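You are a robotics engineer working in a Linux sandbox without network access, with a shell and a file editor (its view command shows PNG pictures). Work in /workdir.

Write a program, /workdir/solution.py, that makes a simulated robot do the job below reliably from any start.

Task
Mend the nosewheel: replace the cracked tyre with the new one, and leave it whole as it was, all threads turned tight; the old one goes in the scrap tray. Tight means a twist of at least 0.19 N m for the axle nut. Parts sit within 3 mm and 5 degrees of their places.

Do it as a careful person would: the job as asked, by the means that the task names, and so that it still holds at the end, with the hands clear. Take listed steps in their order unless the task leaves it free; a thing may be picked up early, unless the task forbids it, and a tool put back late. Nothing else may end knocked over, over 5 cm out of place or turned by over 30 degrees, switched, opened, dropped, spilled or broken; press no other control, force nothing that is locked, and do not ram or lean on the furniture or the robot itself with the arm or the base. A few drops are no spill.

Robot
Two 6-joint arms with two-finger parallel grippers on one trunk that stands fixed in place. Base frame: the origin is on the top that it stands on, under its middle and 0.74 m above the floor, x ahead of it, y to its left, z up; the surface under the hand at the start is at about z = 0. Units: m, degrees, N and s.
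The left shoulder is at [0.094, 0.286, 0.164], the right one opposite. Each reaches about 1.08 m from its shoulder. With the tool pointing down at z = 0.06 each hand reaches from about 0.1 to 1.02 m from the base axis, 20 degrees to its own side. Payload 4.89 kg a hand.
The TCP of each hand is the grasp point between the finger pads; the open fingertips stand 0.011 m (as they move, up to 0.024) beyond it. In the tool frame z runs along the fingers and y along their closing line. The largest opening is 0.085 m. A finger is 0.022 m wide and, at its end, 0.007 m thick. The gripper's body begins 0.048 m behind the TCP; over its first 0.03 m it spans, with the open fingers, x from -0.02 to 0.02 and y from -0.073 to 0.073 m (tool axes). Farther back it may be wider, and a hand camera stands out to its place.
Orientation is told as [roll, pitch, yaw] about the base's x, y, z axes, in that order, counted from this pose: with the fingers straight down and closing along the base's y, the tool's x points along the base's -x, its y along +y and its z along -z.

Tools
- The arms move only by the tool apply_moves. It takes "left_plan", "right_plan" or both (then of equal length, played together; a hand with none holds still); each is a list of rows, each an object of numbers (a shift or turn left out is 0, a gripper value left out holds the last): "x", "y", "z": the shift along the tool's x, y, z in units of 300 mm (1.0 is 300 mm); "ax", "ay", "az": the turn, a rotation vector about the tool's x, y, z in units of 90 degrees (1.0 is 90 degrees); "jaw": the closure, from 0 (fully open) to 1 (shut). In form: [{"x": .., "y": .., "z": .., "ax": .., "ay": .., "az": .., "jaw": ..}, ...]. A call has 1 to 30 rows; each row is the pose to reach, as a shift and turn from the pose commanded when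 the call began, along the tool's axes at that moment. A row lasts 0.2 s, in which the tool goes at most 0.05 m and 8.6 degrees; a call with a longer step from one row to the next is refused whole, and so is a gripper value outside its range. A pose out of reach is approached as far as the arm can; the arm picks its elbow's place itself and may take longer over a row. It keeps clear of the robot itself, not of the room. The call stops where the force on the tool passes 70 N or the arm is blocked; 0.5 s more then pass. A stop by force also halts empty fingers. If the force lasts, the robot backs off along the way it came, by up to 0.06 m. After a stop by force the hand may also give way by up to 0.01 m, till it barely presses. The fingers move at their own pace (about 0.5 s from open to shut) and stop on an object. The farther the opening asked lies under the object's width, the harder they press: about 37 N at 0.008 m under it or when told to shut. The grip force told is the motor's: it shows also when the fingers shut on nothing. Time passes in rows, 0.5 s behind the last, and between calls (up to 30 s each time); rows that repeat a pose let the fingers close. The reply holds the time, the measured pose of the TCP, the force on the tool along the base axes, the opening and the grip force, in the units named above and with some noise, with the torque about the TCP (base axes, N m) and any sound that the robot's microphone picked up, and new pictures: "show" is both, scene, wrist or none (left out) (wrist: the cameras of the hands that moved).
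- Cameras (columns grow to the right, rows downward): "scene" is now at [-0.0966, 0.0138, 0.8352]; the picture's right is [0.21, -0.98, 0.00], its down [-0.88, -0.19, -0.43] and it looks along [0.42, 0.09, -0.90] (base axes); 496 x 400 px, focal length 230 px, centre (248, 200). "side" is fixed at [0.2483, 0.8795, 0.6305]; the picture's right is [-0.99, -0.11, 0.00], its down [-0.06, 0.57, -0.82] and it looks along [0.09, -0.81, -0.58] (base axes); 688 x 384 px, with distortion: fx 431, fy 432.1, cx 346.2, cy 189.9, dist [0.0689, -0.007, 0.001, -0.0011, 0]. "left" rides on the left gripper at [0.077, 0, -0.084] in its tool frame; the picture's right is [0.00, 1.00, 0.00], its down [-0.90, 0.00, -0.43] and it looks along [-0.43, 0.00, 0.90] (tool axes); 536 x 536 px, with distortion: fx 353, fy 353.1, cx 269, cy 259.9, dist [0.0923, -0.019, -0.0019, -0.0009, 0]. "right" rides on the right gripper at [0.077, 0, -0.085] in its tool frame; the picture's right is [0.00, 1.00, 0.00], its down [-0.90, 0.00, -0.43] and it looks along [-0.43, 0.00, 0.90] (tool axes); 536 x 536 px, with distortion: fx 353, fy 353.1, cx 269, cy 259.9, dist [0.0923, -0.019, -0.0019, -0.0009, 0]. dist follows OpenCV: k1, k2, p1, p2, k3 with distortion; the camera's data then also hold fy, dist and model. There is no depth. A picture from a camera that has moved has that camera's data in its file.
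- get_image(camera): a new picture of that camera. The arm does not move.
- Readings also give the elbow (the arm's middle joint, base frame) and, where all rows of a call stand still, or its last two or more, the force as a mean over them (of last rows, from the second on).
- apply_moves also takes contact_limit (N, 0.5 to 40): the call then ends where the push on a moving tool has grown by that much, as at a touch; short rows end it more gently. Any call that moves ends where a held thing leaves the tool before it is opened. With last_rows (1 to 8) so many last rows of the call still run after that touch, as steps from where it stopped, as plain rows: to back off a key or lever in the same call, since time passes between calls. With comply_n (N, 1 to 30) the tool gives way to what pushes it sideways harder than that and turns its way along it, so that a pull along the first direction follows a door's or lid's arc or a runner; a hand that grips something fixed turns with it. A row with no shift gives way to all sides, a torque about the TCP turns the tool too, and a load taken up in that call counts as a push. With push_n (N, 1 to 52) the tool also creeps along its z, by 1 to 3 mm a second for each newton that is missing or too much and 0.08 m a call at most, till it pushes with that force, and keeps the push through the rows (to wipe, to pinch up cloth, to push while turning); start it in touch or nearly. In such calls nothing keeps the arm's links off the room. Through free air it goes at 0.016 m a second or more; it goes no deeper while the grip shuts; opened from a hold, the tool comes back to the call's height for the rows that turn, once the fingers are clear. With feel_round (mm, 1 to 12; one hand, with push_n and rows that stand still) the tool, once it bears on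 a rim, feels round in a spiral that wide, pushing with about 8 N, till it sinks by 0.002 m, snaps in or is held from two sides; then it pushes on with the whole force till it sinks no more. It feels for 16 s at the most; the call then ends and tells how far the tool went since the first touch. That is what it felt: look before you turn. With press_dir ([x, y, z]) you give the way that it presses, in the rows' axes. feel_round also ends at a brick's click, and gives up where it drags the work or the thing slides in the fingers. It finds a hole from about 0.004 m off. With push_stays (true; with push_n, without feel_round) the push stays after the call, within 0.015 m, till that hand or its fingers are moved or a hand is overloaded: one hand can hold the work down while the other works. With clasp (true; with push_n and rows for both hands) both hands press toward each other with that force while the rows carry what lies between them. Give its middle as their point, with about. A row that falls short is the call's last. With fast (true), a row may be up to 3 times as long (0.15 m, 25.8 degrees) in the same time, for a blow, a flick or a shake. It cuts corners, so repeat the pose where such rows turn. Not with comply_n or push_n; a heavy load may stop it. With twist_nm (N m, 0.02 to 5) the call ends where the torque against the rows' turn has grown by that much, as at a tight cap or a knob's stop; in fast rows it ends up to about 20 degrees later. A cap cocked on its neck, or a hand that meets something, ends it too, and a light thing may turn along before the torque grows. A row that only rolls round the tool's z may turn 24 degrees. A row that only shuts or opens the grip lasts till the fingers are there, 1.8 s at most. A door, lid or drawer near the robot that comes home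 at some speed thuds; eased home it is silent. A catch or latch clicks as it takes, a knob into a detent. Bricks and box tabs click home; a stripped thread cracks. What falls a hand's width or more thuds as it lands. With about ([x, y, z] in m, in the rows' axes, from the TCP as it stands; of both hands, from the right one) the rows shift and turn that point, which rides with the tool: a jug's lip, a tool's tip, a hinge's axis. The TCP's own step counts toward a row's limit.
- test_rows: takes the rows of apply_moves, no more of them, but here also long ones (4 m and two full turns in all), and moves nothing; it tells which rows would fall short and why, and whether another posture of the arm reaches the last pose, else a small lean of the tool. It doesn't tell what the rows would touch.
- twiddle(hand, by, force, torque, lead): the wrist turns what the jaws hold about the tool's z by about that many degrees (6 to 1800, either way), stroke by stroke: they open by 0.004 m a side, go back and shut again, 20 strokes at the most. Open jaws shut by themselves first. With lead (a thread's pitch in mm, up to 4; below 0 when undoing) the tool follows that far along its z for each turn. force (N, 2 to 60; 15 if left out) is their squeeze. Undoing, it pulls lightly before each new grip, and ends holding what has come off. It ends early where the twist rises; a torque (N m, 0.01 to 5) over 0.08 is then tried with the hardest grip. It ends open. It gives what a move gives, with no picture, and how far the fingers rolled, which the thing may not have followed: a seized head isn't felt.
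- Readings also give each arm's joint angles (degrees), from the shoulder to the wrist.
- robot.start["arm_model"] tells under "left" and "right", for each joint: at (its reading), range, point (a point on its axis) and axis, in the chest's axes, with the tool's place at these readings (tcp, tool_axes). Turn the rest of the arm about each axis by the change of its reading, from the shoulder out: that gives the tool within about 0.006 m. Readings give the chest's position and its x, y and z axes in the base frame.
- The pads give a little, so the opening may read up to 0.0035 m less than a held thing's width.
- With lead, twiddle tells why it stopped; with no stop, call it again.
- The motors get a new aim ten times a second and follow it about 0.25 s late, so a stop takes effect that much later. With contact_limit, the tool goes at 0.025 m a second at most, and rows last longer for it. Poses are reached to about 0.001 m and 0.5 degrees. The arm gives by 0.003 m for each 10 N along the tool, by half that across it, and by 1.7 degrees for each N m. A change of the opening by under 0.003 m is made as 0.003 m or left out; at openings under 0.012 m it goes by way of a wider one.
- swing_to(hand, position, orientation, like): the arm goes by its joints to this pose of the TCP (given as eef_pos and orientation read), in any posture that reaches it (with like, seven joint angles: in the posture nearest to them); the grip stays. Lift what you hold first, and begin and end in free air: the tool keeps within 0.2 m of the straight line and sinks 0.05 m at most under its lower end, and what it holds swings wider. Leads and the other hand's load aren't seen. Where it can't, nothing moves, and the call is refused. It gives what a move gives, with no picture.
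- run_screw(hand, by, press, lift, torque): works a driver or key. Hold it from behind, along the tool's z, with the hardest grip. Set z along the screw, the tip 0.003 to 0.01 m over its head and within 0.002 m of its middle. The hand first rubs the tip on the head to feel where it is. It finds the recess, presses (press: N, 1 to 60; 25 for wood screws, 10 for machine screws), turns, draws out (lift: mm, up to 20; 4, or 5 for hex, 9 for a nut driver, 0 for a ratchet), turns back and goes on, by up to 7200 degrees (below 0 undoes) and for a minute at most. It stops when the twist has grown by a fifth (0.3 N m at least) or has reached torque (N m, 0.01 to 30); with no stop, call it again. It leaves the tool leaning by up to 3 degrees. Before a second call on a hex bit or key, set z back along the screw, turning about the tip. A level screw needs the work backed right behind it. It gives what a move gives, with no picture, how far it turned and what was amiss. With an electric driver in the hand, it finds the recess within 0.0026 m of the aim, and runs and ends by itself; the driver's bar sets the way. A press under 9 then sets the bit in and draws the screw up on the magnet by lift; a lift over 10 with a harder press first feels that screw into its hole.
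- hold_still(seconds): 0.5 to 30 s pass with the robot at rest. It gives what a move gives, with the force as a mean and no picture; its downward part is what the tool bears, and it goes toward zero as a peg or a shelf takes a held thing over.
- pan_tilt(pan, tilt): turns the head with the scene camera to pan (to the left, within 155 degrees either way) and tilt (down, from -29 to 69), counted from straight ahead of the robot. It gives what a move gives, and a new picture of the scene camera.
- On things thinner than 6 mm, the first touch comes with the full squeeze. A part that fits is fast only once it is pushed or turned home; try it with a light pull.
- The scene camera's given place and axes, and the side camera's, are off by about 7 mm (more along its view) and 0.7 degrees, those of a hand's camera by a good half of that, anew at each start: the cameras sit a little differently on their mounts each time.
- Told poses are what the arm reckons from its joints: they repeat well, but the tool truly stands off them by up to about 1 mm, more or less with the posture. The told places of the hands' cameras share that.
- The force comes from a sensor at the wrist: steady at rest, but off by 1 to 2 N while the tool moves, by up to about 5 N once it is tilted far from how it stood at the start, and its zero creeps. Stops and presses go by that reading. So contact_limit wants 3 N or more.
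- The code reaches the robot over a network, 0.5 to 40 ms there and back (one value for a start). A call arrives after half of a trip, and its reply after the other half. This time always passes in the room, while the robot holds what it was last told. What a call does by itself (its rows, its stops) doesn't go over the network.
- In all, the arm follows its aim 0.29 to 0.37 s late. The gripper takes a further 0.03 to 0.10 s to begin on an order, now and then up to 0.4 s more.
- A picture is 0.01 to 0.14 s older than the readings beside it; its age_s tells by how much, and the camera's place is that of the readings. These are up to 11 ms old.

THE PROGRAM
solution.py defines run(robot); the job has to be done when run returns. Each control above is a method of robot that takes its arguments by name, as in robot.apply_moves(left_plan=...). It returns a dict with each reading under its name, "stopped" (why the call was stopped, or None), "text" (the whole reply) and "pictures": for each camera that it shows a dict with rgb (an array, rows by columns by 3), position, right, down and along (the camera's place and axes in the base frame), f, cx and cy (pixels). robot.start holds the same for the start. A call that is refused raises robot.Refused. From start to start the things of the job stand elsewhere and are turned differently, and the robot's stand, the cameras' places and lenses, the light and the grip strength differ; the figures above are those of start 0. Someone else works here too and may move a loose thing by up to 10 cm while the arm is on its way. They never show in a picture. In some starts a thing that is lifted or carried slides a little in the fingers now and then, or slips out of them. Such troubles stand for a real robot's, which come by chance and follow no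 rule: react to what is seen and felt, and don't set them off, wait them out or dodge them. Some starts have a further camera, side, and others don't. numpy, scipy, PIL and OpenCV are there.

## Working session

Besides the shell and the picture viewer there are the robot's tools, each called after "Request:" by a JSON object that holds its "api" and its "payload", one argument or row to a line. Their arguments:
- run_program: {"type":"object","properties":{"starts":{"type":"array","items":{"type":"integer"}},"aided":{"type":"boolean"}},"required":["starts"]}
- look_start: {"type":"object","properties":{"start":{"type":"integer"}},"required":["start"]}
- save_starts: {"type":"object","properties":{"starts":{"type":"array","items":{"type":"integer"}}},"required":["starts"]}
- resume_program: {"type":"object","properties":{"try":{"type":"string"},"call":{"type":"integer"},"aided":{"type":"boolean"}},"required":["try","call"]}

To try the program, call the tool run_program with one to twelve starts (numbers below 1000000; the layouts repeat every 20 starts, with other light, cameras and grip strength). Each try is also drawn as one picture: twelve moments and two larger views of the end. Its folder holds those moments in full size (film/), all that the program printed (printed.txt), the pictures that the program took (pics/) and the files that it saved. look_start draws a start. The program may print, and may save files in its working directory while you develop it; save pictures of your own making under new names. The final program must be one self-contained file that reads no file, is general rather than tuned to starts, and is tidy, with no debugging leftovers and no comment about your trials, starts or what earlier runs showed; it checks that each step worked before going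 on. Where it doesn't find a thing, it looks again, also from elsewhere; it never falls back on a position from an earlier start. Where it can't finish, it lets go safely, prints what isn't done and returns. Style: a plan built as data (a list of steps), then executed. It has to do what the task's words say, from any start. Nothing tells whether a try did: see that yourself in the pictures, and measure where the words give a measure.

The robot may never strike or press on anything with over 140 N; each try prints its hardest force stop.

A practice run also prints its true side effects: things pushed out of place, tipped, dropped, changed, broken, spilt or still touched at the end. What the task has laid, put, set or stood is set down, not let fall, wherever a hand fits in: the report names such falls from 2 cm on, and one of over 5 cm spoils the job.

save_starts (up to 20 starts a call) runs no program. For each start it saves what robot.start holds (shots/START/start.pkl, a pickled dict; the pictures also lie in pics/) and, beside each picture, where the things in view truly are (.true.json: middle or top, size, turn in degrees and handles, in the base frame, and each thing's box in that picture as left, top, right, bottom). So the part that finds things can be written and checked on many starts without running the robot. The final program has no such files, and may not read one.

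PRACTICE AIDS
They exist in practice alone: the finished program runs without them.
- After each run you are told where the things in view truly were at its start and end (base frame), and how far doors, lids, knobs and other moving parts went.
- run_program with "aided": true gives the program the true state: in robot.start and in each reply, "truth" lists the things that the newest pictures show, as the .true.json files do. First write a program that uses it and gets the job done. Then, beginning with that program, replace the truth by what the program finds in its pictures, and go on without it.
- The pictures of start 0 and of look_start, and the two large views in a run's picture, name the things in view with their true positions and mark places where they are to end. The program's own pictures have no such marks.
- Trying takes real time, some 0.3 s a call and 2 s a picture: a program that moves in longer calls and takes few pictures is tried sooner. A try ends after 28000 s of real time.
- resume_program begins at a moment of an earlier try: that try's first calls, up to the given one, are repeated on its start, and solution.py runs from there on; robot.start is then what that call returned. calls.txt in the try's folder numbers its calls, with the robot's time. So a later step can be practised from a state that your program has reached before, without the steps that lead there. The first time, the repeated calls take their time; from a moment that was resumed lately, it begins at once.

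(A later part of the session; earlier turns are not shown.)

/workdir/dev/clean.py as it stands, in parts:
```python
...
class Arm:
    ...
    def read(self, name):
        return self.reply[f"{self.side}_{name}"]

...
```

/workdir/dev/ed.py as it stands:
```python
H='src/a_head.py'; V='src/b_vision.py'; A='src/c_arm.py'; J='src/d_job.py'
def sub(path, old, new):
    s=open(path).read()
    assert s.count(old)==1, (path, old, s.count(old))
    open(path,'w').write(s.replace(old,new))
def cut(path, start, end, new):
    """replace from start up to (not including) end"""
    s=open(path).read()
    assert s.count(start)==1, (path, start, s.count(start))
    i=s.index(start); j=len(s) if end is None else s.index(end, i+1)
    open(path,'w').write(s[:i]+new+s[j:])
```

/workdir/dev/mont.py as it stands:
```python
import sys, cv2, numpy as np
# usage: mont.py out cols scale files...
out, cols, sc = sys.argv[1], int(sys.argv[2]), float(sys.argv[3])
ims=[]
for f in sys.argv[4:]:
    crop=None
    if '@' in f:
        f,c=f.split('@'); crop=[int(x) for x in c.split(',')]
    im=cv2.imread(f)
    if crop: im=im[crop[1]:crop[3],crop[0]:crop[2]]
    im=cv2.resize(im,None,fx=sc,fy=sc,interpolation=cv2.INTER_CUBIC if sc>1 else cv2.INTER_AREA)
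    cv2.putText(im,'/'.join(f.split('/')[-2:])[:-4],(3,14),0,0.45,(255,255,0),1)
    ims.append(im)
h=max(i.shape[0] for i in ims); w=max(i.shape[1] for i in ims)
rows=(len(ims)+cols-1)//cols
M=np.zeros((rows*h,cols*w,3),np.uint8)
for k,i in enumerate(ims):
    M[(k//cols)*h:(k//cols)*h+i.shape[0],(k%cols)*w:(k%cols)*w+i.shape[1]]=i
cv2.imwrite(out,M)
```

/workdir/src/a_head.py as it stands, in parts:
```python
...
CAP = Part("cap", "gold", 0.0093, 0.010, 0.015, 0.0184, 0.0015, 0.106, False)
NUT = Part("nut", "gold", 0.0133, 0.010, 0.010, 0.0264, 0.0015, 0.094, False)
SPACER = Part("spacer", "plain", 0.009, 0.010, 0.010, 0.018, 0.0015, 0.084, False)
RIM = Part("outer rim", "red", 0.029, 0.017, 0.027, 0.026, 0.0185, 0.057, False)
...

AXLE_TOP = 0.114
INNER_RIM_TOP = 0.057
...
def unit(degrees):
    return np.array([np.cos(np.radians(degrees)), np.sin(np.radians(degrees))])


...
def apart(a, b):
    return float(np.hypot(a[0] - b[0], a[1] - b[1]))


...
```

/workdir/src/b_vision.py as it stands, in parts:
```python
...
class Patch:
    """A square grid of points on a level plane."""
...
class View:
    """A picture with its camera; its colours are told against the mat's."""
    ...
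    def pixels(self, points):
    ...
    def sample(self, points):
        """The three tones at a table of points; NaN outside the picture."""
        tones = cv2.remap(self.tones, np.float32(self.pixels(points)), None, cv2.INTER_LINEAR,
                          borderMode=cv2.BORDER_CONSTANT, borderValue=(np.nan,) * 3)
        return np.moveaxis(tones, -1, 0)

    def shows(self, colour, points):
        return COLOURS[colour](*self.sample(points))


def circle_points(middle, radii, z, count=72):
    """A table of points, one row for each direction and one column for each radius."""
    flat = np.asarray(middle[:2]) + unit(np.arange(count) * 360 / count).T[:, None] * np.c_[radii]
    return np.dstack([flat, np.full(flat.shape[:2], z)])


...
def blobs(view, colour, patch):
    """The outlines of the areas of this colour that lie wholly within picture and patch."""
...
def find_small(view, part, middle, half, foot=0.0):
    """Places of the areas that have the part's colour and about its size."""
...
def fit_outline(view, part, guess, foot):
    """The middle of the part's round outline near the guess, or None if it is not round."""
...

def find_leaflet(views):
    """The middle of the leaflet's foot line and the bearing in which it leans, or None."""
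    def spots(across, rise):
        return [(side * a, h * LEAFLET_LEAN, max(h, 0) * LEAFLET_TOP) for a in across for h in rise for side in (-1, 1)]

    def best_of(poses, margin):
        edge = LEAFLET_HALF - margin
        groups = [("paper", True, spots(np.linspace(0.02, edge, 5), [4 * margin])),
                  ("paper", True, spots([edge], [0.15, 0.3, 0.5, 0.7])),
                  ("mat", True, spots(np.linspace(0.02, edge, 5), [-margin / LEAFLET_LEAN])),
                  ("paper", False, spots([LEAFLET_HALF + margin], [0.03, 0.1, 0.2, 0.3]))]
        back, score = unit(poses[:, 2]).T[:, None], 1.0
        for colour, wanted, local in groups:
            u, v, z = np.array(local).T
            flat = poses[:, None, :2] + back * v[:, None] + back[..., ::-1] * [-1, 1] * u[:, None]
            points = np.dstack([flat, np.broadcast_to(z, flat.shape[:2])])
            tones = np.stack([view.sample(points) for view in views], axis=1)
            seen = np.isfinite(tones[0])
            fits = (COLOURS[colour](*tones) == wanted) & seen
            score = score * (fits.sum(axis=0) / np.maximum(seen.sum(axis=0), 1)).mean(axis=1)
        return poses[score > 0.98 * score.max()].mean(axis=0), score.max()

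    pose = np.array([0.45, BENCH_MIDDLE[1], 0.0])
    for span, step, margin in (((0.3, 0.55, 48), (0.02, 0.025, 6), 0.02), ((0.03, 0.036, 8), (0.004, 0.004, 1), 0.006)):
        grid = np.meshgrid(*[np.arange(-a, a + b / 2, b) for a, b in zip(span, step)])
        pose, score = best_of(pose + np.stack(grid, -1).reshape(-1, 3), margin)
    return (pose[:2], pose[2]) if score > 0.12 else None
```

Request:
{"api": "run_program", "payload": {
  "starts": [20,22,23,24,26,27,28,31,32,33,34,38],
  "aided": true
}}

```text
start 20: the program ran to its end; ended at 214 s after 167 calls; force stops 0; side effects: none; picture: runs/021_start20/film.png
truly, at the start (base frame, m): tyre middle [0.316, 0.383, 0.014], turned 31.0 degrees; outer rim middle [0.24, 0.18, 0.07], turned -90.0 degrees; axle nut middle [0.24, 0.18, 0.099], turned -90.0 degrees; axle cap middle [0.24, 0.18, 0.113], turned -90.0 degrees; cracked tyre middle [0.24, 0.18, 0.057], turned -90.0 degrees; scrap tray top [0.27, -0.17, 0.004], turned -90.0 degrees; leaflet middle [0.589, 0.102, 0.133], turned -108.0 degrees; scrap tray middle [0.27, -0.17, 0.015], turned -90.0 degrees
truly, at the end (base frame, m): tyre middle [0.316, 0.383, 0.014], turned 31.0 degrees; outer rim middle [0.24, 0.18, 0.071], turned -91.0 degrees; axle spacer middle [0.372, 0.166, 0.009], turned -107.0 degrees; axle nut middle [0.312, 0.194, 0.005], turned -3.0 degrees; axle cap middle [0.355, 0.219, 0.008], turned 15.0 degrees; cracked tyre middle [0.24, 0.18, 0.057], turned -90.0 degrees; scrap tray top [0.27, -0.17, 0.004], turned -90.0 degrees; scrap tray middle [0.27, -0.17, 0.015], turned -90.0 degrees
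cap d0.03 r121 off47 z8 t0; nut d0.06 r73 off47 z5 t0; spacer d0.06 r132 off13 z9 t90; outer  d0.012 r1 off120 z71 t0; The nosewheel is mended.

start 22: the program ran to its end; ended at 219 s after 175 calls; force stops 0; side effects: none; picture: runs/021_start22/film.png
truly, at the start (base frame, m): tyre middle [0.156, 0.201, 0.014], turned -95.0 degrees; outer rim middle [0.24, -0.02, 0.07], turned -90.0 degrees; axle nut middle [0.24, -0.02, 0.099], turned -90.0 degrees; axle cap middle [0.24, -0.02, 0.113], turned -90.0 degrees; cracked tyre middle [0.24, -0.02, 0.057], turned -90.0 degrees; scrap tray top [0.27, -0.37, 0.004], turned -90.0 degrees; leaflet middle [0.569, -0.19, 0.133], turned -79.0 degrees; stubby screwdriver middle [0.69, -0.66, 0.017], turned -110.0 degrees; scrap tray middle [0.27, -0.37, 0.015], turned -90.0 degrees
truly, at the end (base frame, m): inner rim middle [0.24, -0.02, 0.049], turned -91.0 degrees; tyre middle [0.156, 0.201, 0.014], turned -95.0 degrees; outer rim middle [0.341, -0.033, 0.014], turned 43.0 degrees; axle spacer middle [0.308, 0.134, 0.005], turned -40.0 degrees; axle nut middle [0.246, 0.099, 0.005], turned -22.0 degrees; axle cap middle [0.372, -0.129, 0.008], turned -80.0 degrees; cracked tyre middle [0.239, -0.02, 0.057], turned -89.0 degrees; scrap tray top [0.27, -0.37, 0.004], turned -90.0 degrees; leaflet middle [0.569, -0.19, 0.133], turned -79.0 degrees
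cap d0.11 r171 off69 z8 t0; nut d0.11 r119 off5 z5 t0; spacer d0.03 r169 off49 z5 t180; outer  d0.03 r102 off23 z14 t180; The nosewheel is mended.

start 23: the program ran to its end; ended at 217 s after 178 calls; force stops 0; side effects: none; picture: runs/021_start23/film.png
truly, at the start (base frame, m): tyre middle [0.367, 0.219, 0.014], turned -69.0 degrees; outer rim middle [0.24, 0.23, 0.07], turned -90.0 degrees; axle spacer middle [0.24, 0.23, 0.089], turned -90.0 degrees; axle nut middle [0.24, 0.23, 0.099], turned -90.0 degrees; axle cap middle [0.24, 0.23, 0.113], turned -90.0 degrees; cracked tyre middle [0.24, 0.23, 0.057], turned -90.0 degrees; scrap tray top [0.27, -0.12, 0.004], turned -90.0 degrees; leaflet middle [0.587, 0.084, 0.133], turned -92.0 degrees; scrap tray middle [0.27, -0.12, 0.015], turned -90.0 degrees
truly, at the end (base frame, m): inner rim middle [0.24, 0.23, 0.049], turned -90.0 degrees; tyre middle [0.367, 0.219, 0.014], turned -69.0 degrees; outer rim middle [0.283, 0.342, 0.024], turned -84.0 degrees; axle nut middle [0.316, 0.259, 0.005], turned -6.0 degrees; axle cap middle [0.314, 0.324, 0.008], turned -87.0 degrees; cracked tyre middle [0.24, 0.23, 0.057], turned -90.0 degrees; scrap tray top [0.27, -0.12, 0.004], turned -90.0 degrees; scrap tray middle [0.27, -0.12, 0.015], turned -90.0 degrees
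cap d0.11 r119 off1 z8 t0; nut d0.06 r81 off39 z5 t0; spacer d0.11 r115 off34 z5 t180; outer  d0.11 r120 off1 z24 t0; The nosewheel is mended.

start 24: the program ran to its end; ended at 178 s after 141 calls; force stops 0; side effects: none; picture: runs/021_start24/film.png
truly, at the start (base frame, m): tyre middle [0.292, 0.189, 0.014], turned 9.0 degrees; outer rim middle [0.19, 0.13, 0.07], turned -90.0 degrees; axle spacer middle [0.19, 0.13, 0.089], turned -90.0 degrees; axle nut middle [0.19, 0.13, 0.099], turned -90.0 degrees; axle cap middle [0.19, 0.13, 0.113], turned -90.0 degrees; cracked tyre middle [0.19, 0.13, 0.057], turned -90.0 degrees; scrap tray top [0.22, -0.22, 0.004], turned -90.0 degrees; leaflet middle [0.517, -0.069, 0.133], turned -81.0 degrees; duct tape middle [0.64, 0.58, 0.024], turned -78.0 degrees
truly, at the end (base frame, m): tyre middle [0.292, 0.189, 0.014], turned 9.0 degrees; outer rim middle [0.19, 0.13, 0.071], turned -90.0 degrees; axle spacer middle [0.19, 0.13, 0.089], turned -90.0 degrees; axle nut middle [0.19, 0.13, 0.105], turned -4.0 degrees; axle cap middle [0.175, 0.224, 0.008], turned -121.0 degrees; cracked tyre middle [0.19, 0.13, 0.057], turned -90.0 degrees; scrap tray top [0.22, -0.22, 0.004], turned -90.0 degrees; scrap tray middle [0.22, -0.22, 0.015], turned -90.0 degrees; leaflet middle [0.517, -0.069, 0.133], turned -81.0 degrees
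cap d0.11 r95 off31 z8 t163; nut d0.012 r0 off120 z105 t0; The nosewheel is mended.

start 26: the program ran to its end; ended at 228 s after 190 calls; force stops 0; side effects: none; picture: runs/021_start26/film.png
truly, at the start (base frame, m): tyre middle [0.215, 0.325, 0.014], turned 142.0 degrees; outer rim middle [0.24, 0.18, 0.07], turned -90.0 degrees; axle nut middle [0.24, 0.18, 0.099], turned -90.0 degrees; axle cap middle [0.24, 0.18, 0.113], turned -90.0 degrees; cracked tyre middle [0.24, 0.18, 0.057], turned -90.0 degrees; scrap tray top [0.27, -0.17, 0.004], turned -90.0 degrees; leaflet middle [0.538, 0.014, 0.133], turned -93.0 degrees; scrap tray middle [0.27, -0.17, 0.015], turned -90.0 degrees
truly, at the end (base frame, m): 
cap d0.06 r69 off53 z8 t180; nut d0.012 r159 off57 z5 t0; spacer lost; outer rim lost; The nosewheel is mended.

start 27: the program ran to its end; ended at 212 s after 178 calls; force stops 0; side effects: none; picture: runs/021_start27/film.png
truly, at the start (base frame, m): tyre middle [0.18, 0.288, 0.014], turned 14.0 degrees; outer rim middle [0.24, 0.08, 0.07], turned -90.0 degrees; axle nut middle [0.24, 0.08, 0.099], turned -90.0 degrees; axle cap middle [0.24, 0.08, 0.113], turned -90.0 degrees; cracked tyre middle [0.24, 0.08, 0.057], turned -90.0 degrees; scrap tray top [0.27, -0.27, 0.004], turned -90.0 degrees; leaflet middle [0.557, -0.115, 0.133], turned -102.0 degrees
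truly, at the end (base frame, m): inner rim middle [0.24, 0.08, 0.049], turned -91.0 degrees; tyre middle [0.18, 0.29, 0.014], turned 12.0 degrees; outer rim middle [0.065, 0.291, 0.014], turned -149.0 degrees; axle nut middle [0.294, 0.171, 0.014], turned -45.0 degrees; axle cap middle [0.349, 0.026, 0.009], turned -159.0 degrees; cracked tyre middle [0.24, 0.08, 0.057], turned -91.0 degrees; scrap tray top [0.27, -0.27, 0.004], turned -90.0 degrees; scrap tray middle [0.27, -0.27, 0.015], turned -90.0 degrees; leaflet middle [0.557, -0.115, 0.133], turned -102.0 degrees
cap d0.11 r121 off7 z9 t90; nut d0.11 r106 off15 z14 t90; spacer d0.11 r132 off12 z9 t90; outer  d0.03 r274 off159 z14 t0; The nosewheel is mended.

start 28: the program ran to its end; ended at 216 s after 174 calls; force stops 0; side effects: none; picture: runs/021_start28/film.png
truly, at the start (base frame, m): tyre middle [0.276, 0.341, 0.014], turned 62.0 degrees; outer rim middle [0.24, 0.18, 0.07], turned -90.0 degrees; axle spacer middle [0.24, 0.18, 0.089], turned -90.0 degrees; axle nut middle [0.24, 0.18, 0.099], turned -90.0 degrees; axle cap middle [0.24, 0.18, 0.113], turned -90.0 degrees; cracked tyre middle [0.24, 0.18, 0.057], turned -90.0 degrees; scrap tray top [0.27, -0.17, 0.004], turned -90.0 degrees; leaflet middle [0.519, -0.007, 0.133], turned -77.0 degrees; scrap tray middle [0.27, -0.17, 0.015], turned -90.0 degrees; duct tape middle [0.69, 0.63, 0.024], turned -78.0 degrees
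truly, at the end (base frame, m): inner rim middle [0.24, 0.18, 0.049], turned -90.0 degrees; tyre middle [0.276, 0.341, 0.014], turned 62.0 degrees; outer rim middle [0.334, 0.134, 0.014], turned -90.0 degrees; axle spacer middle [0.252, 0.264, 0.009], turned -58.0 degrees; axle nut middle [0.377, 0.208, 0.005], turned -3.0 degrees; axle cap middle [0.31, 0.095, 0.009], turned -27.0 degrees; cracked tyre middle [0.24, 0.18, 0.057], turned -90.0 degrees; scrap tray top [0.27, -0.17, 0.004], turned -90.0 degrees; scrap tray middle [0.27, -0.17, 0.015], turned -90.0 degrees
cap d0.11 r111 off202 z9 t90; nut d0.03 r140 off20 z5 t0; spacer d0.03 r84 off37 z9 t90; outer  d0.11 r105 off21 z14 t0; The nosewheel is mended.

start 31: the program ran to its end; ended at 215 s after 179 calls; force stops 0; side effects: none; picture: runs/021_start31/film.png
truly, at the start (base frame, m): tyre middle [0.353, 0.258, 0.014], turned 9.0 degrees; outer rim middle [0.24, 0.08, 0.07], turned -90.0 degrees; axle nut middle [0.24, 0.08, 0.099], turned -90.0 degrees; axle cap middle [0.24, 0.08, 0.113], turned -90.0 degrees; cracked tyre middle [0.24, 0.08, 0.057], turned -90.0 degrees; scrap tray top [0.27, -0.27, 0.004], turned -90.0 degrees; leaflet middle [0.534, -0.094, 0.133], turned -96.0 degrees; scrap tray middle [0.27, -0.27, 0.015], turned -90.0 degrees
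truly, at the end (base frame, m): inner rim middle [0.24, 0.08, 0.049], turned -90.0 degrees; tyre middle [0.353, 0.258, 0.014], turned 9.0 degrees; outer rim middle [0.314, 0.116, 0.014], turned -13.0 degrees; axle spacer middle [0.365, 0.085, 0.005], turned -102.0 degrees; axle nut middle [0.352, 0.148, 0.005], turned 127.0 degrees; axle cap middle [0.312, 0.178, 0.008], turned -106.0 degrees; cracked tyre middle [0.24, 0.08, 0.057], turned -90.0 degrees; scrap tray top [0.27, -0.27, 0.004], turned -90.0 degrees; scrap tray middle [0.27, -0.27, 0.015], turned -90.0 degrees; leaflet middle [0.534, -0.094, 0.133], turned -96.0 degrees
cap d0.11 r122 off2 z8 t0; nut d0.11 r128 off21 z5 t180; spacer d0.11 r125 off6 z5 t0; outer  d0.06 r82 off42 z14 t0; The nosewheel is mended.

start 32: the program ran to its end; ended at 179 s after 137 calls; force stops 0; side effects: none; picture: runs/021_start32/film.png
truly, at the start (base frame, m): tyre middle [0.141, 0.267, 0.014], turned 50.0 degrees; outer rim middle [0.14, 0.13, 0.07], turned -90.0 degrees; axle nut middle [0.14, 0.13, 0.099], turned -90.0 degrees; axle cap middle [0.14, 0.13, 0.113], turned -90.0 degrees; cracked tyre middle [0.14, 0.13, 0.057], turned -90.0 degrees; scrap tray top [0.17, -0.22, 0.004], turned -90.0 degrees; leaflet middle [0.451, 0.125, 0.133], turned -93.0 degrees; duct tape middle [0.59, 0.58, 0.024], turned -78.0 degrees
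truly, at the end (base frame, m): tyre middle [0.141, 0.267, 0.014], turned 50.0 degrees; outer rim middle [0.14, 0.13, 0.071], turned -90.0 degrees; axle nut middle [0.14, 0.13, 0.105], turned 18.0 degrees; axle cap middle [0.335, 0.175, 0.008], turned -136.0 degrees; cracked tyre middle [0.14, 0.13, 0.057], turned -90.0 degrees; scrap tray top [0.17, -0.22, 0.004], turned -90.0 degrees
cap d0.03 r199 off116 z8 t0; nut d0.012 r1 off121 z105 t0; The nosewheel is mended.

start 33: the program ran to its end; ended at 186 s after 142 calls; force stops 0; side effects: none; picture: runs/021_start33/film.png
truly, at the start (base frame, m): tyre middle [0.35, 0.258, 0.014], turned -32.0 degrees; outer rim middle [0.24, 0.18, 0.07], turned -90.0 degrees; axle nut middle [0.24, 0.18, 0.099], turned -90.0 degrees; axle cap middle [0.24, 0.18, 0.113], turned -90.0 degrees; cracked tyre middle [0.24, 0.18, 0.057], turned -90.0 degrees; scrap tray top [0.27, -0.17, 0.004], turned -90.0 degrees; leaflet middle [0.546, 0.124, 0.133], turned -89.0 degrees; duct tape middle [0.69, 0.63, 0.024], turned -78.0 degrees
truly, at the end (base frame, m): tyre middle [0.35, 0.258, 0.014], turned -32.0 degrees; outer rim middle [0.24, 0.18, 0.071], turned -90.0 degrees; axle nut middle [0.24, 0.18, 0.105], turned 3.0 degrees; axle cap middle [0.164, 0.357, 0.009], turned -158.0 degrees; cracked tyre middle [0.24, 0.18, 0.057], turned -90.0 degrees; scrap tray top [0.27, -0.17, 0.004], turned -90.0 degrees; scrap tray middle [0.27, -0.17, 0.015], turned -90.0 degrees
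cap d0.11 r193 off160 z9 t90; nut d0.012 r0 off120 z105 t0; The nosewheel is mended.

start 34: the program ran to its end; ended at 210 s after 167 calls; force stops 0; side effects: none; picture: runs/021_start34/film.png
truly, at the start (base frame, m): tyre middle [0.179, 0.266, 0.014], turned -2.0 degrees; outer rim middle [0.14, 0.13, 0.07], turned -90.0 degrees; axle nut middle [0.14, 0.13, 0.099], turned -90.0 degrees; axle cap middle [0.14, 0.13, 0.113], turned -90.0 degrees; cracked tyre middle [0.14, 0.13, 0.057], turned -90.0 degrees; scrap tray top [0.17, -0.22, 0.004], turned -90.0 degrees; leaflet middle [0.46, 0.075, 0.133], turned -83.0 degrees; duct tape middle [0.59, 0.58, 0.024], turned -78.0 degrees
truly, at the end (base frame, m): inner rim middle [0.14, 0.13, 0.049], turned -92.0 degrees; tyre middle [0.179, 0.266, 0.014], turned -2.0 degrees; outer rim middle [0.192, 0.103, 0.018], turned -19.0 degrees; axle spacer middle [0.339, 0.163, 0.005], turned -103.0 degrees; axle nut middle [0.263, 0.153, 0.005], turned -164.0 degrees; axle cap middle [0.184, 0.065, 0.008], turned -12.0 degrees; cracked tyre middle [0.139, 0.129, 0.057], turned -95.0 degrees; scrap tray top [0.17, -0.22, 0.004], turned -90.0 degrees
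cap d0.06 r66 off67 z8 t180; nut d0.012 r125 off68 z5 t0; spacer d0.03 r202 off84 z5 t0; outer  d0.03 r58 off133 z18 t13; The nosewheel is mended.

start 38: the program ran to its end; ended at 216 s after 171 calls; force stops 0; side effects: none; picture: runs/021_start38/film.png
truly, at the start (base frame, m): tyre middle [0.226, 0.245, 0.014], turned 68.0 degrees; outer rim middle [0.19, 0.08, 0.07], turned -90.0 degrees; axle nut middle [0.19, 0.08, 0.099], turned -90.0 degrees; axle cap middle [0.19, 0.08, 0.113], turned -90.0 degrees; cracked tyre middle [0.19, 0.08, 0.057], turned -90.0 degrees; scrap tray top [0.22, -0.27, 0.004], turned -90.0 degrees; leaflet middle [0.468, 0.099, 0.133], turned -110.0 degrees; stubby screwdriver middle [0.64, -0.56, 0.017], turned -110.0 degrees; duct tape middle [0.64, 0.53, 0.024], turned -78.0 degrees
truly, at the end (base frame, m): tyre middle [0.226, 0.245, 0.014], turned 68.0 degrees; outer rim middle [0.19, 0.08, 0.071], turned -90.0 degrees; axle nut middle [0.145, 0.172, 0.014], turned 44.0 degrees; axle cap middle [0.167, 0.13, 0.008], turned -44.0 degrees; cracked tyre middle [0.19, 0.08, 0.057], turned -90.0 degrees; scrap tray top [0.22, -0.27, 0.004], turned -90.0 degrees; scrap tray middle [0.22, -0.27, 0.015], turned -90.0 degrees
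cap d0.03 r99 off24 z8 t0; nut d0.11 r102 off31 z14 t90; spacer d0.03 r170 off52 z5 t180; outer  d0.012 r1 off120 z71 t0; The nosewheel is mended.
```

```bash
cd /workdir && cat > /tmp/d.py <<'EOF'
import sys,pickle,glob; sys.path.insert(0,'dev')
exec(open('src/a_head.py').read()+open('src/b_vision.py').read())
ims=[]
for f in sorted(glob.glob('runs/021_*/drop*.pkl'), key=lambda f:f[-5]):
    d=pickle.load(open(f,'rb')); t=[t for t in d['truth'] if d['part'] in t['name']]
    if not t: continue
    t=t[0]
    if t['centre'][2]>0.05: continue
    v=View(d['pic'],d['corr']); half=0.02 if 'rim' not in d['part'] else 0.04
    P=Patch(t['centre'],half,t['centre'][2],half/70)
    im=cv2.remap(np.ascontiguousarray(d['pic']['rgb'][:,:,::-1]),np.float32(v.pixels(P.points)),None,cv2.INTER_CUBIC)
    cv2.putText(im,f"{f.split('/')[1][9:]} t{t['tilt']} y{t['yaw']:.0f}",(2,12),0,0.42,(0,0,0)); ims.append(im)
while len(ims)%9: ims.append(0*ims[0])
cv2.imwrite('m1.png',np.vstack([np.hstack(ims[i:i+9]) for i in range(0,len(ims),9)]))
EOF
python3 /tmp/d.py; grep -A12 ">take_off  spacer" runs/021_start26/log.txt | tail -n 6 | cut -c1-200; grep PIC runs/021_start26/log.txt | tail -n 22 | cut -c1-100 | head -n 9;  python3 dev/mont.py m2.png 3 0.6 runs/021_start26/film/{09,10,11}*.png
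```

```text
   #139 r t181.8 p[242.8 300.4 169.4] o[0.5 0.3 -148.8] F[-0.6 -0.1 0.1] Mz-0.01 w18.1 g38   
   #140 r t182.9 p[243.3 300.1 89.1] o[0.4 0.3 -148.8] F[-0.6 0.1 0.5] Mz-0.01 w18.1 g37   
   #141 r t184.0 p[243.2 300.1 89.0] o[0.4 0.3 -148.8] F[-0.4 0.1 0.9] Mz0.0 w21.6 g0   
   #142 r t185.2 p[243.0 299.8 114.5] o[0.4 0.4 -148.8] F[-0.1 0.5 -0.4] Mz0.01 w22.0 g0   
   #143 r t186.3 p[243.0 299.5 169.9] o[0.4 0.3 -148.8] F[0.0 0.1 -0.5] Mz-0.01 w22.0 g0   
   #145 r t188.0 p[243.2 241.6 329.4] o[0.3 0.2 -146.7] F[-0.2 0.4 -0.2] Mz-0.03 w22.0 g0   
   #53 PIC 11 tyre[215 325 14]t0 outer rim[240 180 70]t0 axle nut[240 180 99]t0 axle cap[267 244 8]t
   #127 PIC 12 tyre[215 325 14]t0 outer rim[240 180 71]t0 axle spacer[240 180 89]t0 axle nut[399 193
   #128 PIC 13 tyre[215 325 14]t0 outer rim[240 180 71]t0 axle spacer[240 180 89]t0 axle nut[399 193
   #131 PIC 14 tyre[215 325 14]t0 outer rim[240 180 71]t0 axle spacer[240 180 89]t0 axle nut[399 193
   #132 PIC 15 tyre[215 325 14]t0 outer rim[240 180 71]t0 axle spacer[240 180 89]t0 axle nut[399 193
   #146 PIC 16
   #147 PIC 17
   #151 PIC 18 tyre[215 325 14]t0 outer rim[240 180 71]t0 axle nut[399 193 5]t0 axle cap[267 244 8]t
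   #152 PIC 19 tyre[215 325 14]t0 outer rim[240 180 71]t0 axle nut[399 193 5]t0 axle cap[267 244 8]t
```

View /workdir/m1.png

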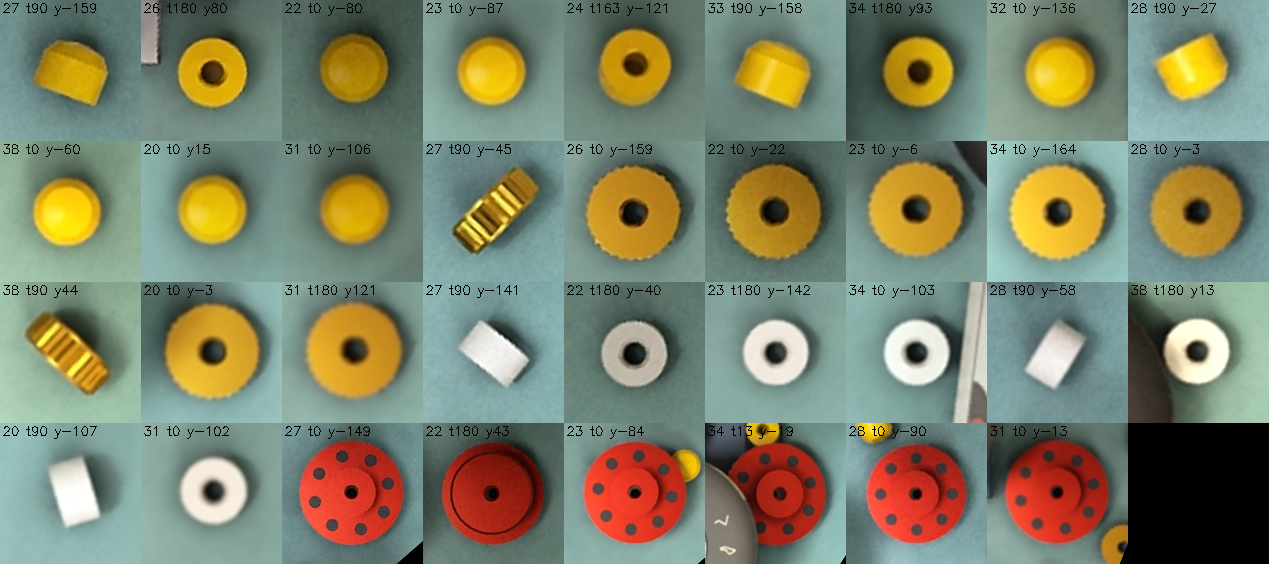

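View /workdir/m2.png

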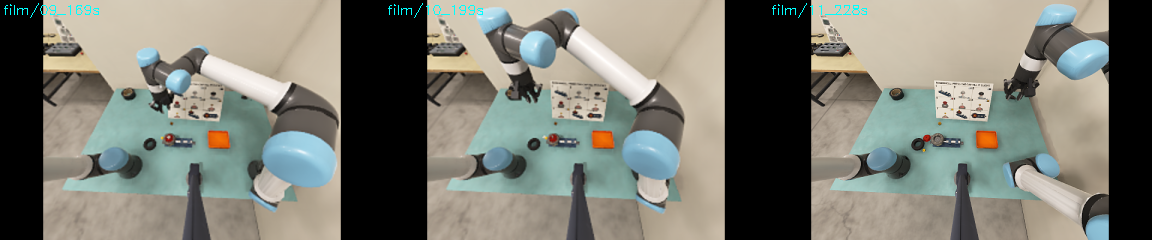

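```bash
cd /workdir && python3 - <<'EOF'
exec(open('dev/ed.py').read())
sub(V,'''def find_leaflet(views):''','''def upside_down(view, part, middle):
    """An upturned cap shows its dark hole; an upturned rim hides its ring of spots."""
    if part is CAP:
        light = view.sample(circle_points(middle, [0.0015, 0.0065], part.height))[2].mean(axis=0)
        return light[0] < light[1] - 0.4
    return part is RIM and view.shows(part.colour, circle_points(middle, [0.021], part.brim)).mean() > 0.9


def find_lie(view, part, guess):
    """How the part near the guess lies, seen from above."""
    middle = fit_outline(view, part, guess, 0.0)
    if middle is not None:
        return Lie(middle, "down" if upside_down(view, part, middle) else "up", None)
    lines = [] if part.ring else blobs(view, part.colour, Patch(guess, 1.8 * part.radius, part.radius, 0.0002))
    if not lines:
        return Lie(guess, "unclear", None)
    line = max(lines, key=cv2.contourArea)
    middle, sides, angle = cv2.minAreaRect(line)
    if min(sides) > 0.92 * 2 * part.radius:
        return Lie(np.array(middle), "unclear", None)
    axis = angle + 90 * (sides[0] > sides[1])
    along, across = (line - middle) @ unit(axis), abs((line - middle) @ unit(axis + 90))
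    ends = [np.ptp(np.r_[0, across[side * along > 0.42 * min(sides)]]) for side in (1, -1)]
    return Lie(np.array(middle), "aside", axis + 180 * (ends[0] > ends[1]))


def fingers_fit(view, part, place, yaw):
    """Whether both open fingers come down on bare mat beside the part."""
    along, across = np.meshgrid(np.linspace(-0.012, 0.012, 7), part.width / 2 + np.linspace(0.007, 0.017, 4))
    flat = place + along[..., None] * unit(yaw) + np.array([1, -1])[:, None, None, None] * across[..., None] * unit(yaw + 90)
    flat = flat.reshape(-1, 7, 2)
    return view.shows("ground", np.dstack([flat, np.full(flat.shape[:2], 0.005)])).all()


def find_leaflet(views):''')
sub(H,'''AXLE_TOP = 0.114''','''# facing: "up", "down", "aside" or "unclear"; top: the bearing of its upper side, if that faces aside.
Lie = namedtuple("Lie", "place facing top")

AXLE_TOP = 0.114''')
EOF
sed -i 's/return view.shows("ground", np.dstack/return view.shows("mat", np.dstack/' src/b_vision.py
cat > dev/tl.py <<'EOF'
import sys,pickle,glob; sys.path.insert(0,'dev')
exec(open('src/a_head.py').read()+open('src/b_vision.py').read())
P={p.name:p for p in (CAP,NUT,SPACER,RIM)}
for f in sorted(glob.glob('runs/021_*/drop*.pkl'), key=lambda f:f[-5]):
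    d=pickle.load(open(f,'rb')); t=[t for t in d['truth'] if d['part'] in t['name']]
    if not t or t[0]['centre'][2]>0.05: continue
    t=t[0]; v=View(d['pic'],d['corr']); p=P[d['part']]; c=np.array(t['centre'][:2])
    s=sorted(find_small(v,p,c,0.16),key=lambda q:apart(q,c))
    if not s or apart(s[0],c)>0.01: print(f[9:16],p.name,t['tilt'],'NOT SPOTTED',len(s)); s=[c]
    L=find_lie(v,p,s[0])
    print(f[9:16],p.name,t['tilt'],t['yaw'],L.facing,L.top and round(L.top),np.round((L.place-c)*1e3,1),'n',len(s),'free',[sum(fingers_fit(v,p,L.place+o*unit(y),y) for y in range(0,360,15)) for o in (0,.006)])
EOF
python3 dev/tl.py
```

```text
start27 cap 90 -159.0 aside 292 [ 0.8 -0.1] n 1 free [np.int64(24), np.int64(24)]
start26 cap 180 80.0 down None [0.3 0.3] n 1 free [np.int64(2), np.int64(4)]
start22 cap 0 -80.0 up None [ 0.6 -0.7] n 1 free [np.int64(24), np.int64(24)]
start23 cap 0 -87.0 up None [-0.4  0.1] n 1 free [np.int64(24), np.int64(24)]
start24 cap 163 -121.0 down None [ 0.2 -1.5] n 1 free [np.int64(24), np.int64(23)]
start33 cap 90 -158.0 aside 293 [-0.1  0.4] n 1 free [np.int64(24), np.int64(24)]
start34 cap 180 93.0 down None [0.4 0.1] n 1 free [np.int64(6), np.int64(8)]
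start32 cap 0 -136.0 up None [0.8 0.4] n 1 free [np.int64(6), np.int64(6)]
start28 cap 90 -27.0 aside 63 [-1.3 -0.4] n 1 free [np.int64(24), np.int64(24)]
start38 cap 0 -60.0 up None [-0.8  0.1] n 1 free [np.int64(24), np.int64(24)]
start20 cap 0 15.0 up None [ 0.4 -0.5] n 1 free [np.int64(24), np.int64(24)]
start31 cap 0 -106.0 up None [ 0.7 -0.7] n 1 free [np.int64(24), np.int64(24)]
start27 nut 90 -45.0 aside 45 [ 1.  -0.2] n 1 free [np.int64(24), np.int64(24)]
start26 nut 0 -159.0 up None [-0.1  0.3] n 2 free [np.int64(24), np.int64(24)]
start22 nut 0 -22.0 up None [-0.1 -0.2] n 1 free [np.int64(24), np.int64(24)]
start23 nut 0 -6.0 up None [ 0.1 -0.8] n 1 free [np.int64(8), np.int64(8)]
start34 nut 0 -164.0 up None [0.3 0. ] n 2 free [np.int64(24), np.int64(24)]
start28 nut 0 -3.0 up None [-0.3 -0.1] n 2 free [np.int64(12), np.int64(12)]
start38 nut 90 44.0 aside 314 [-0.1 -0.2] n 1 free [np.int64(24), np.int64(24)]
start20 nut 0 -3.0 up None [ 0.2 -0.6] n 1 free [np.int64(24), np.int64(22)]
start31 nut 180 121.0 up None [ 0.6 -0.7] n 1 free [np.int64(24), np.int64(24)]
start27 spacer 90 -141.0 aside 308 [0.3 0.1] n 2 free [np.int64(24), np.int64(24)]
start22 spacer 180 -40.0 up None [0.1 0.3] n 2 free [np.int64(24), np.int64(24)]
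start23 spacer 180 -142.0 up None [ 0.2 -0. ] n 2 free [np.int64(20), np.int64(20)]
start34 spacer 0 NOT SPOTTED 0
start34 spacer 0 -103.0 up None [ 0.3 -0.1] n 1 free [np.int64(0), np.int64(2)]
start28 spacer 90 -58.0 aside 212 [-0.5  0.4] n 2 free [np.int64(10), np.int64(11)]
start38 spacer 180 NOT SPOTTED 0
start38 spacer 180 13.0 up None [-0.7 -0.3] n 1 free [np.int64(0), np.int64(3)]
start20 spacer 90 -107.0 aside 343 [ 1.2 -0.6] n 1 free [np.int64(24), np.int64(24)]
start31 spacer 0 -102.0 up None [ 0.7 -0.9] n 1 free [np.int64(24), np.int64(24)]
start27 outer rim 0 -149.0 up None [-0.5 -0.3] n 1 free [np.int64(0), np.int64(0)]
start22 outer rim 180 43.0 down None [-0.  0.] n 1 free [np.int64(0), np.int64(0)]
start23 outer rim 0 -84.0 up None [ 0.2 -0.8] n 1 free [np.int64(0), np.int64(0)]
start34 outer rim 13 -19.0 up None [-0.7  0.2] n 1 free [np.int64(0), np.int64(0)]
start28 outer rim 0 -90.0 up None [0.2 0.3] n 1 free [np.int64(0), np.int64(0)]
start31 outer rim 0 -13.0 up None [-0.2 -0.9] n 1 free [np.int64(0), np.int64(0)]
```

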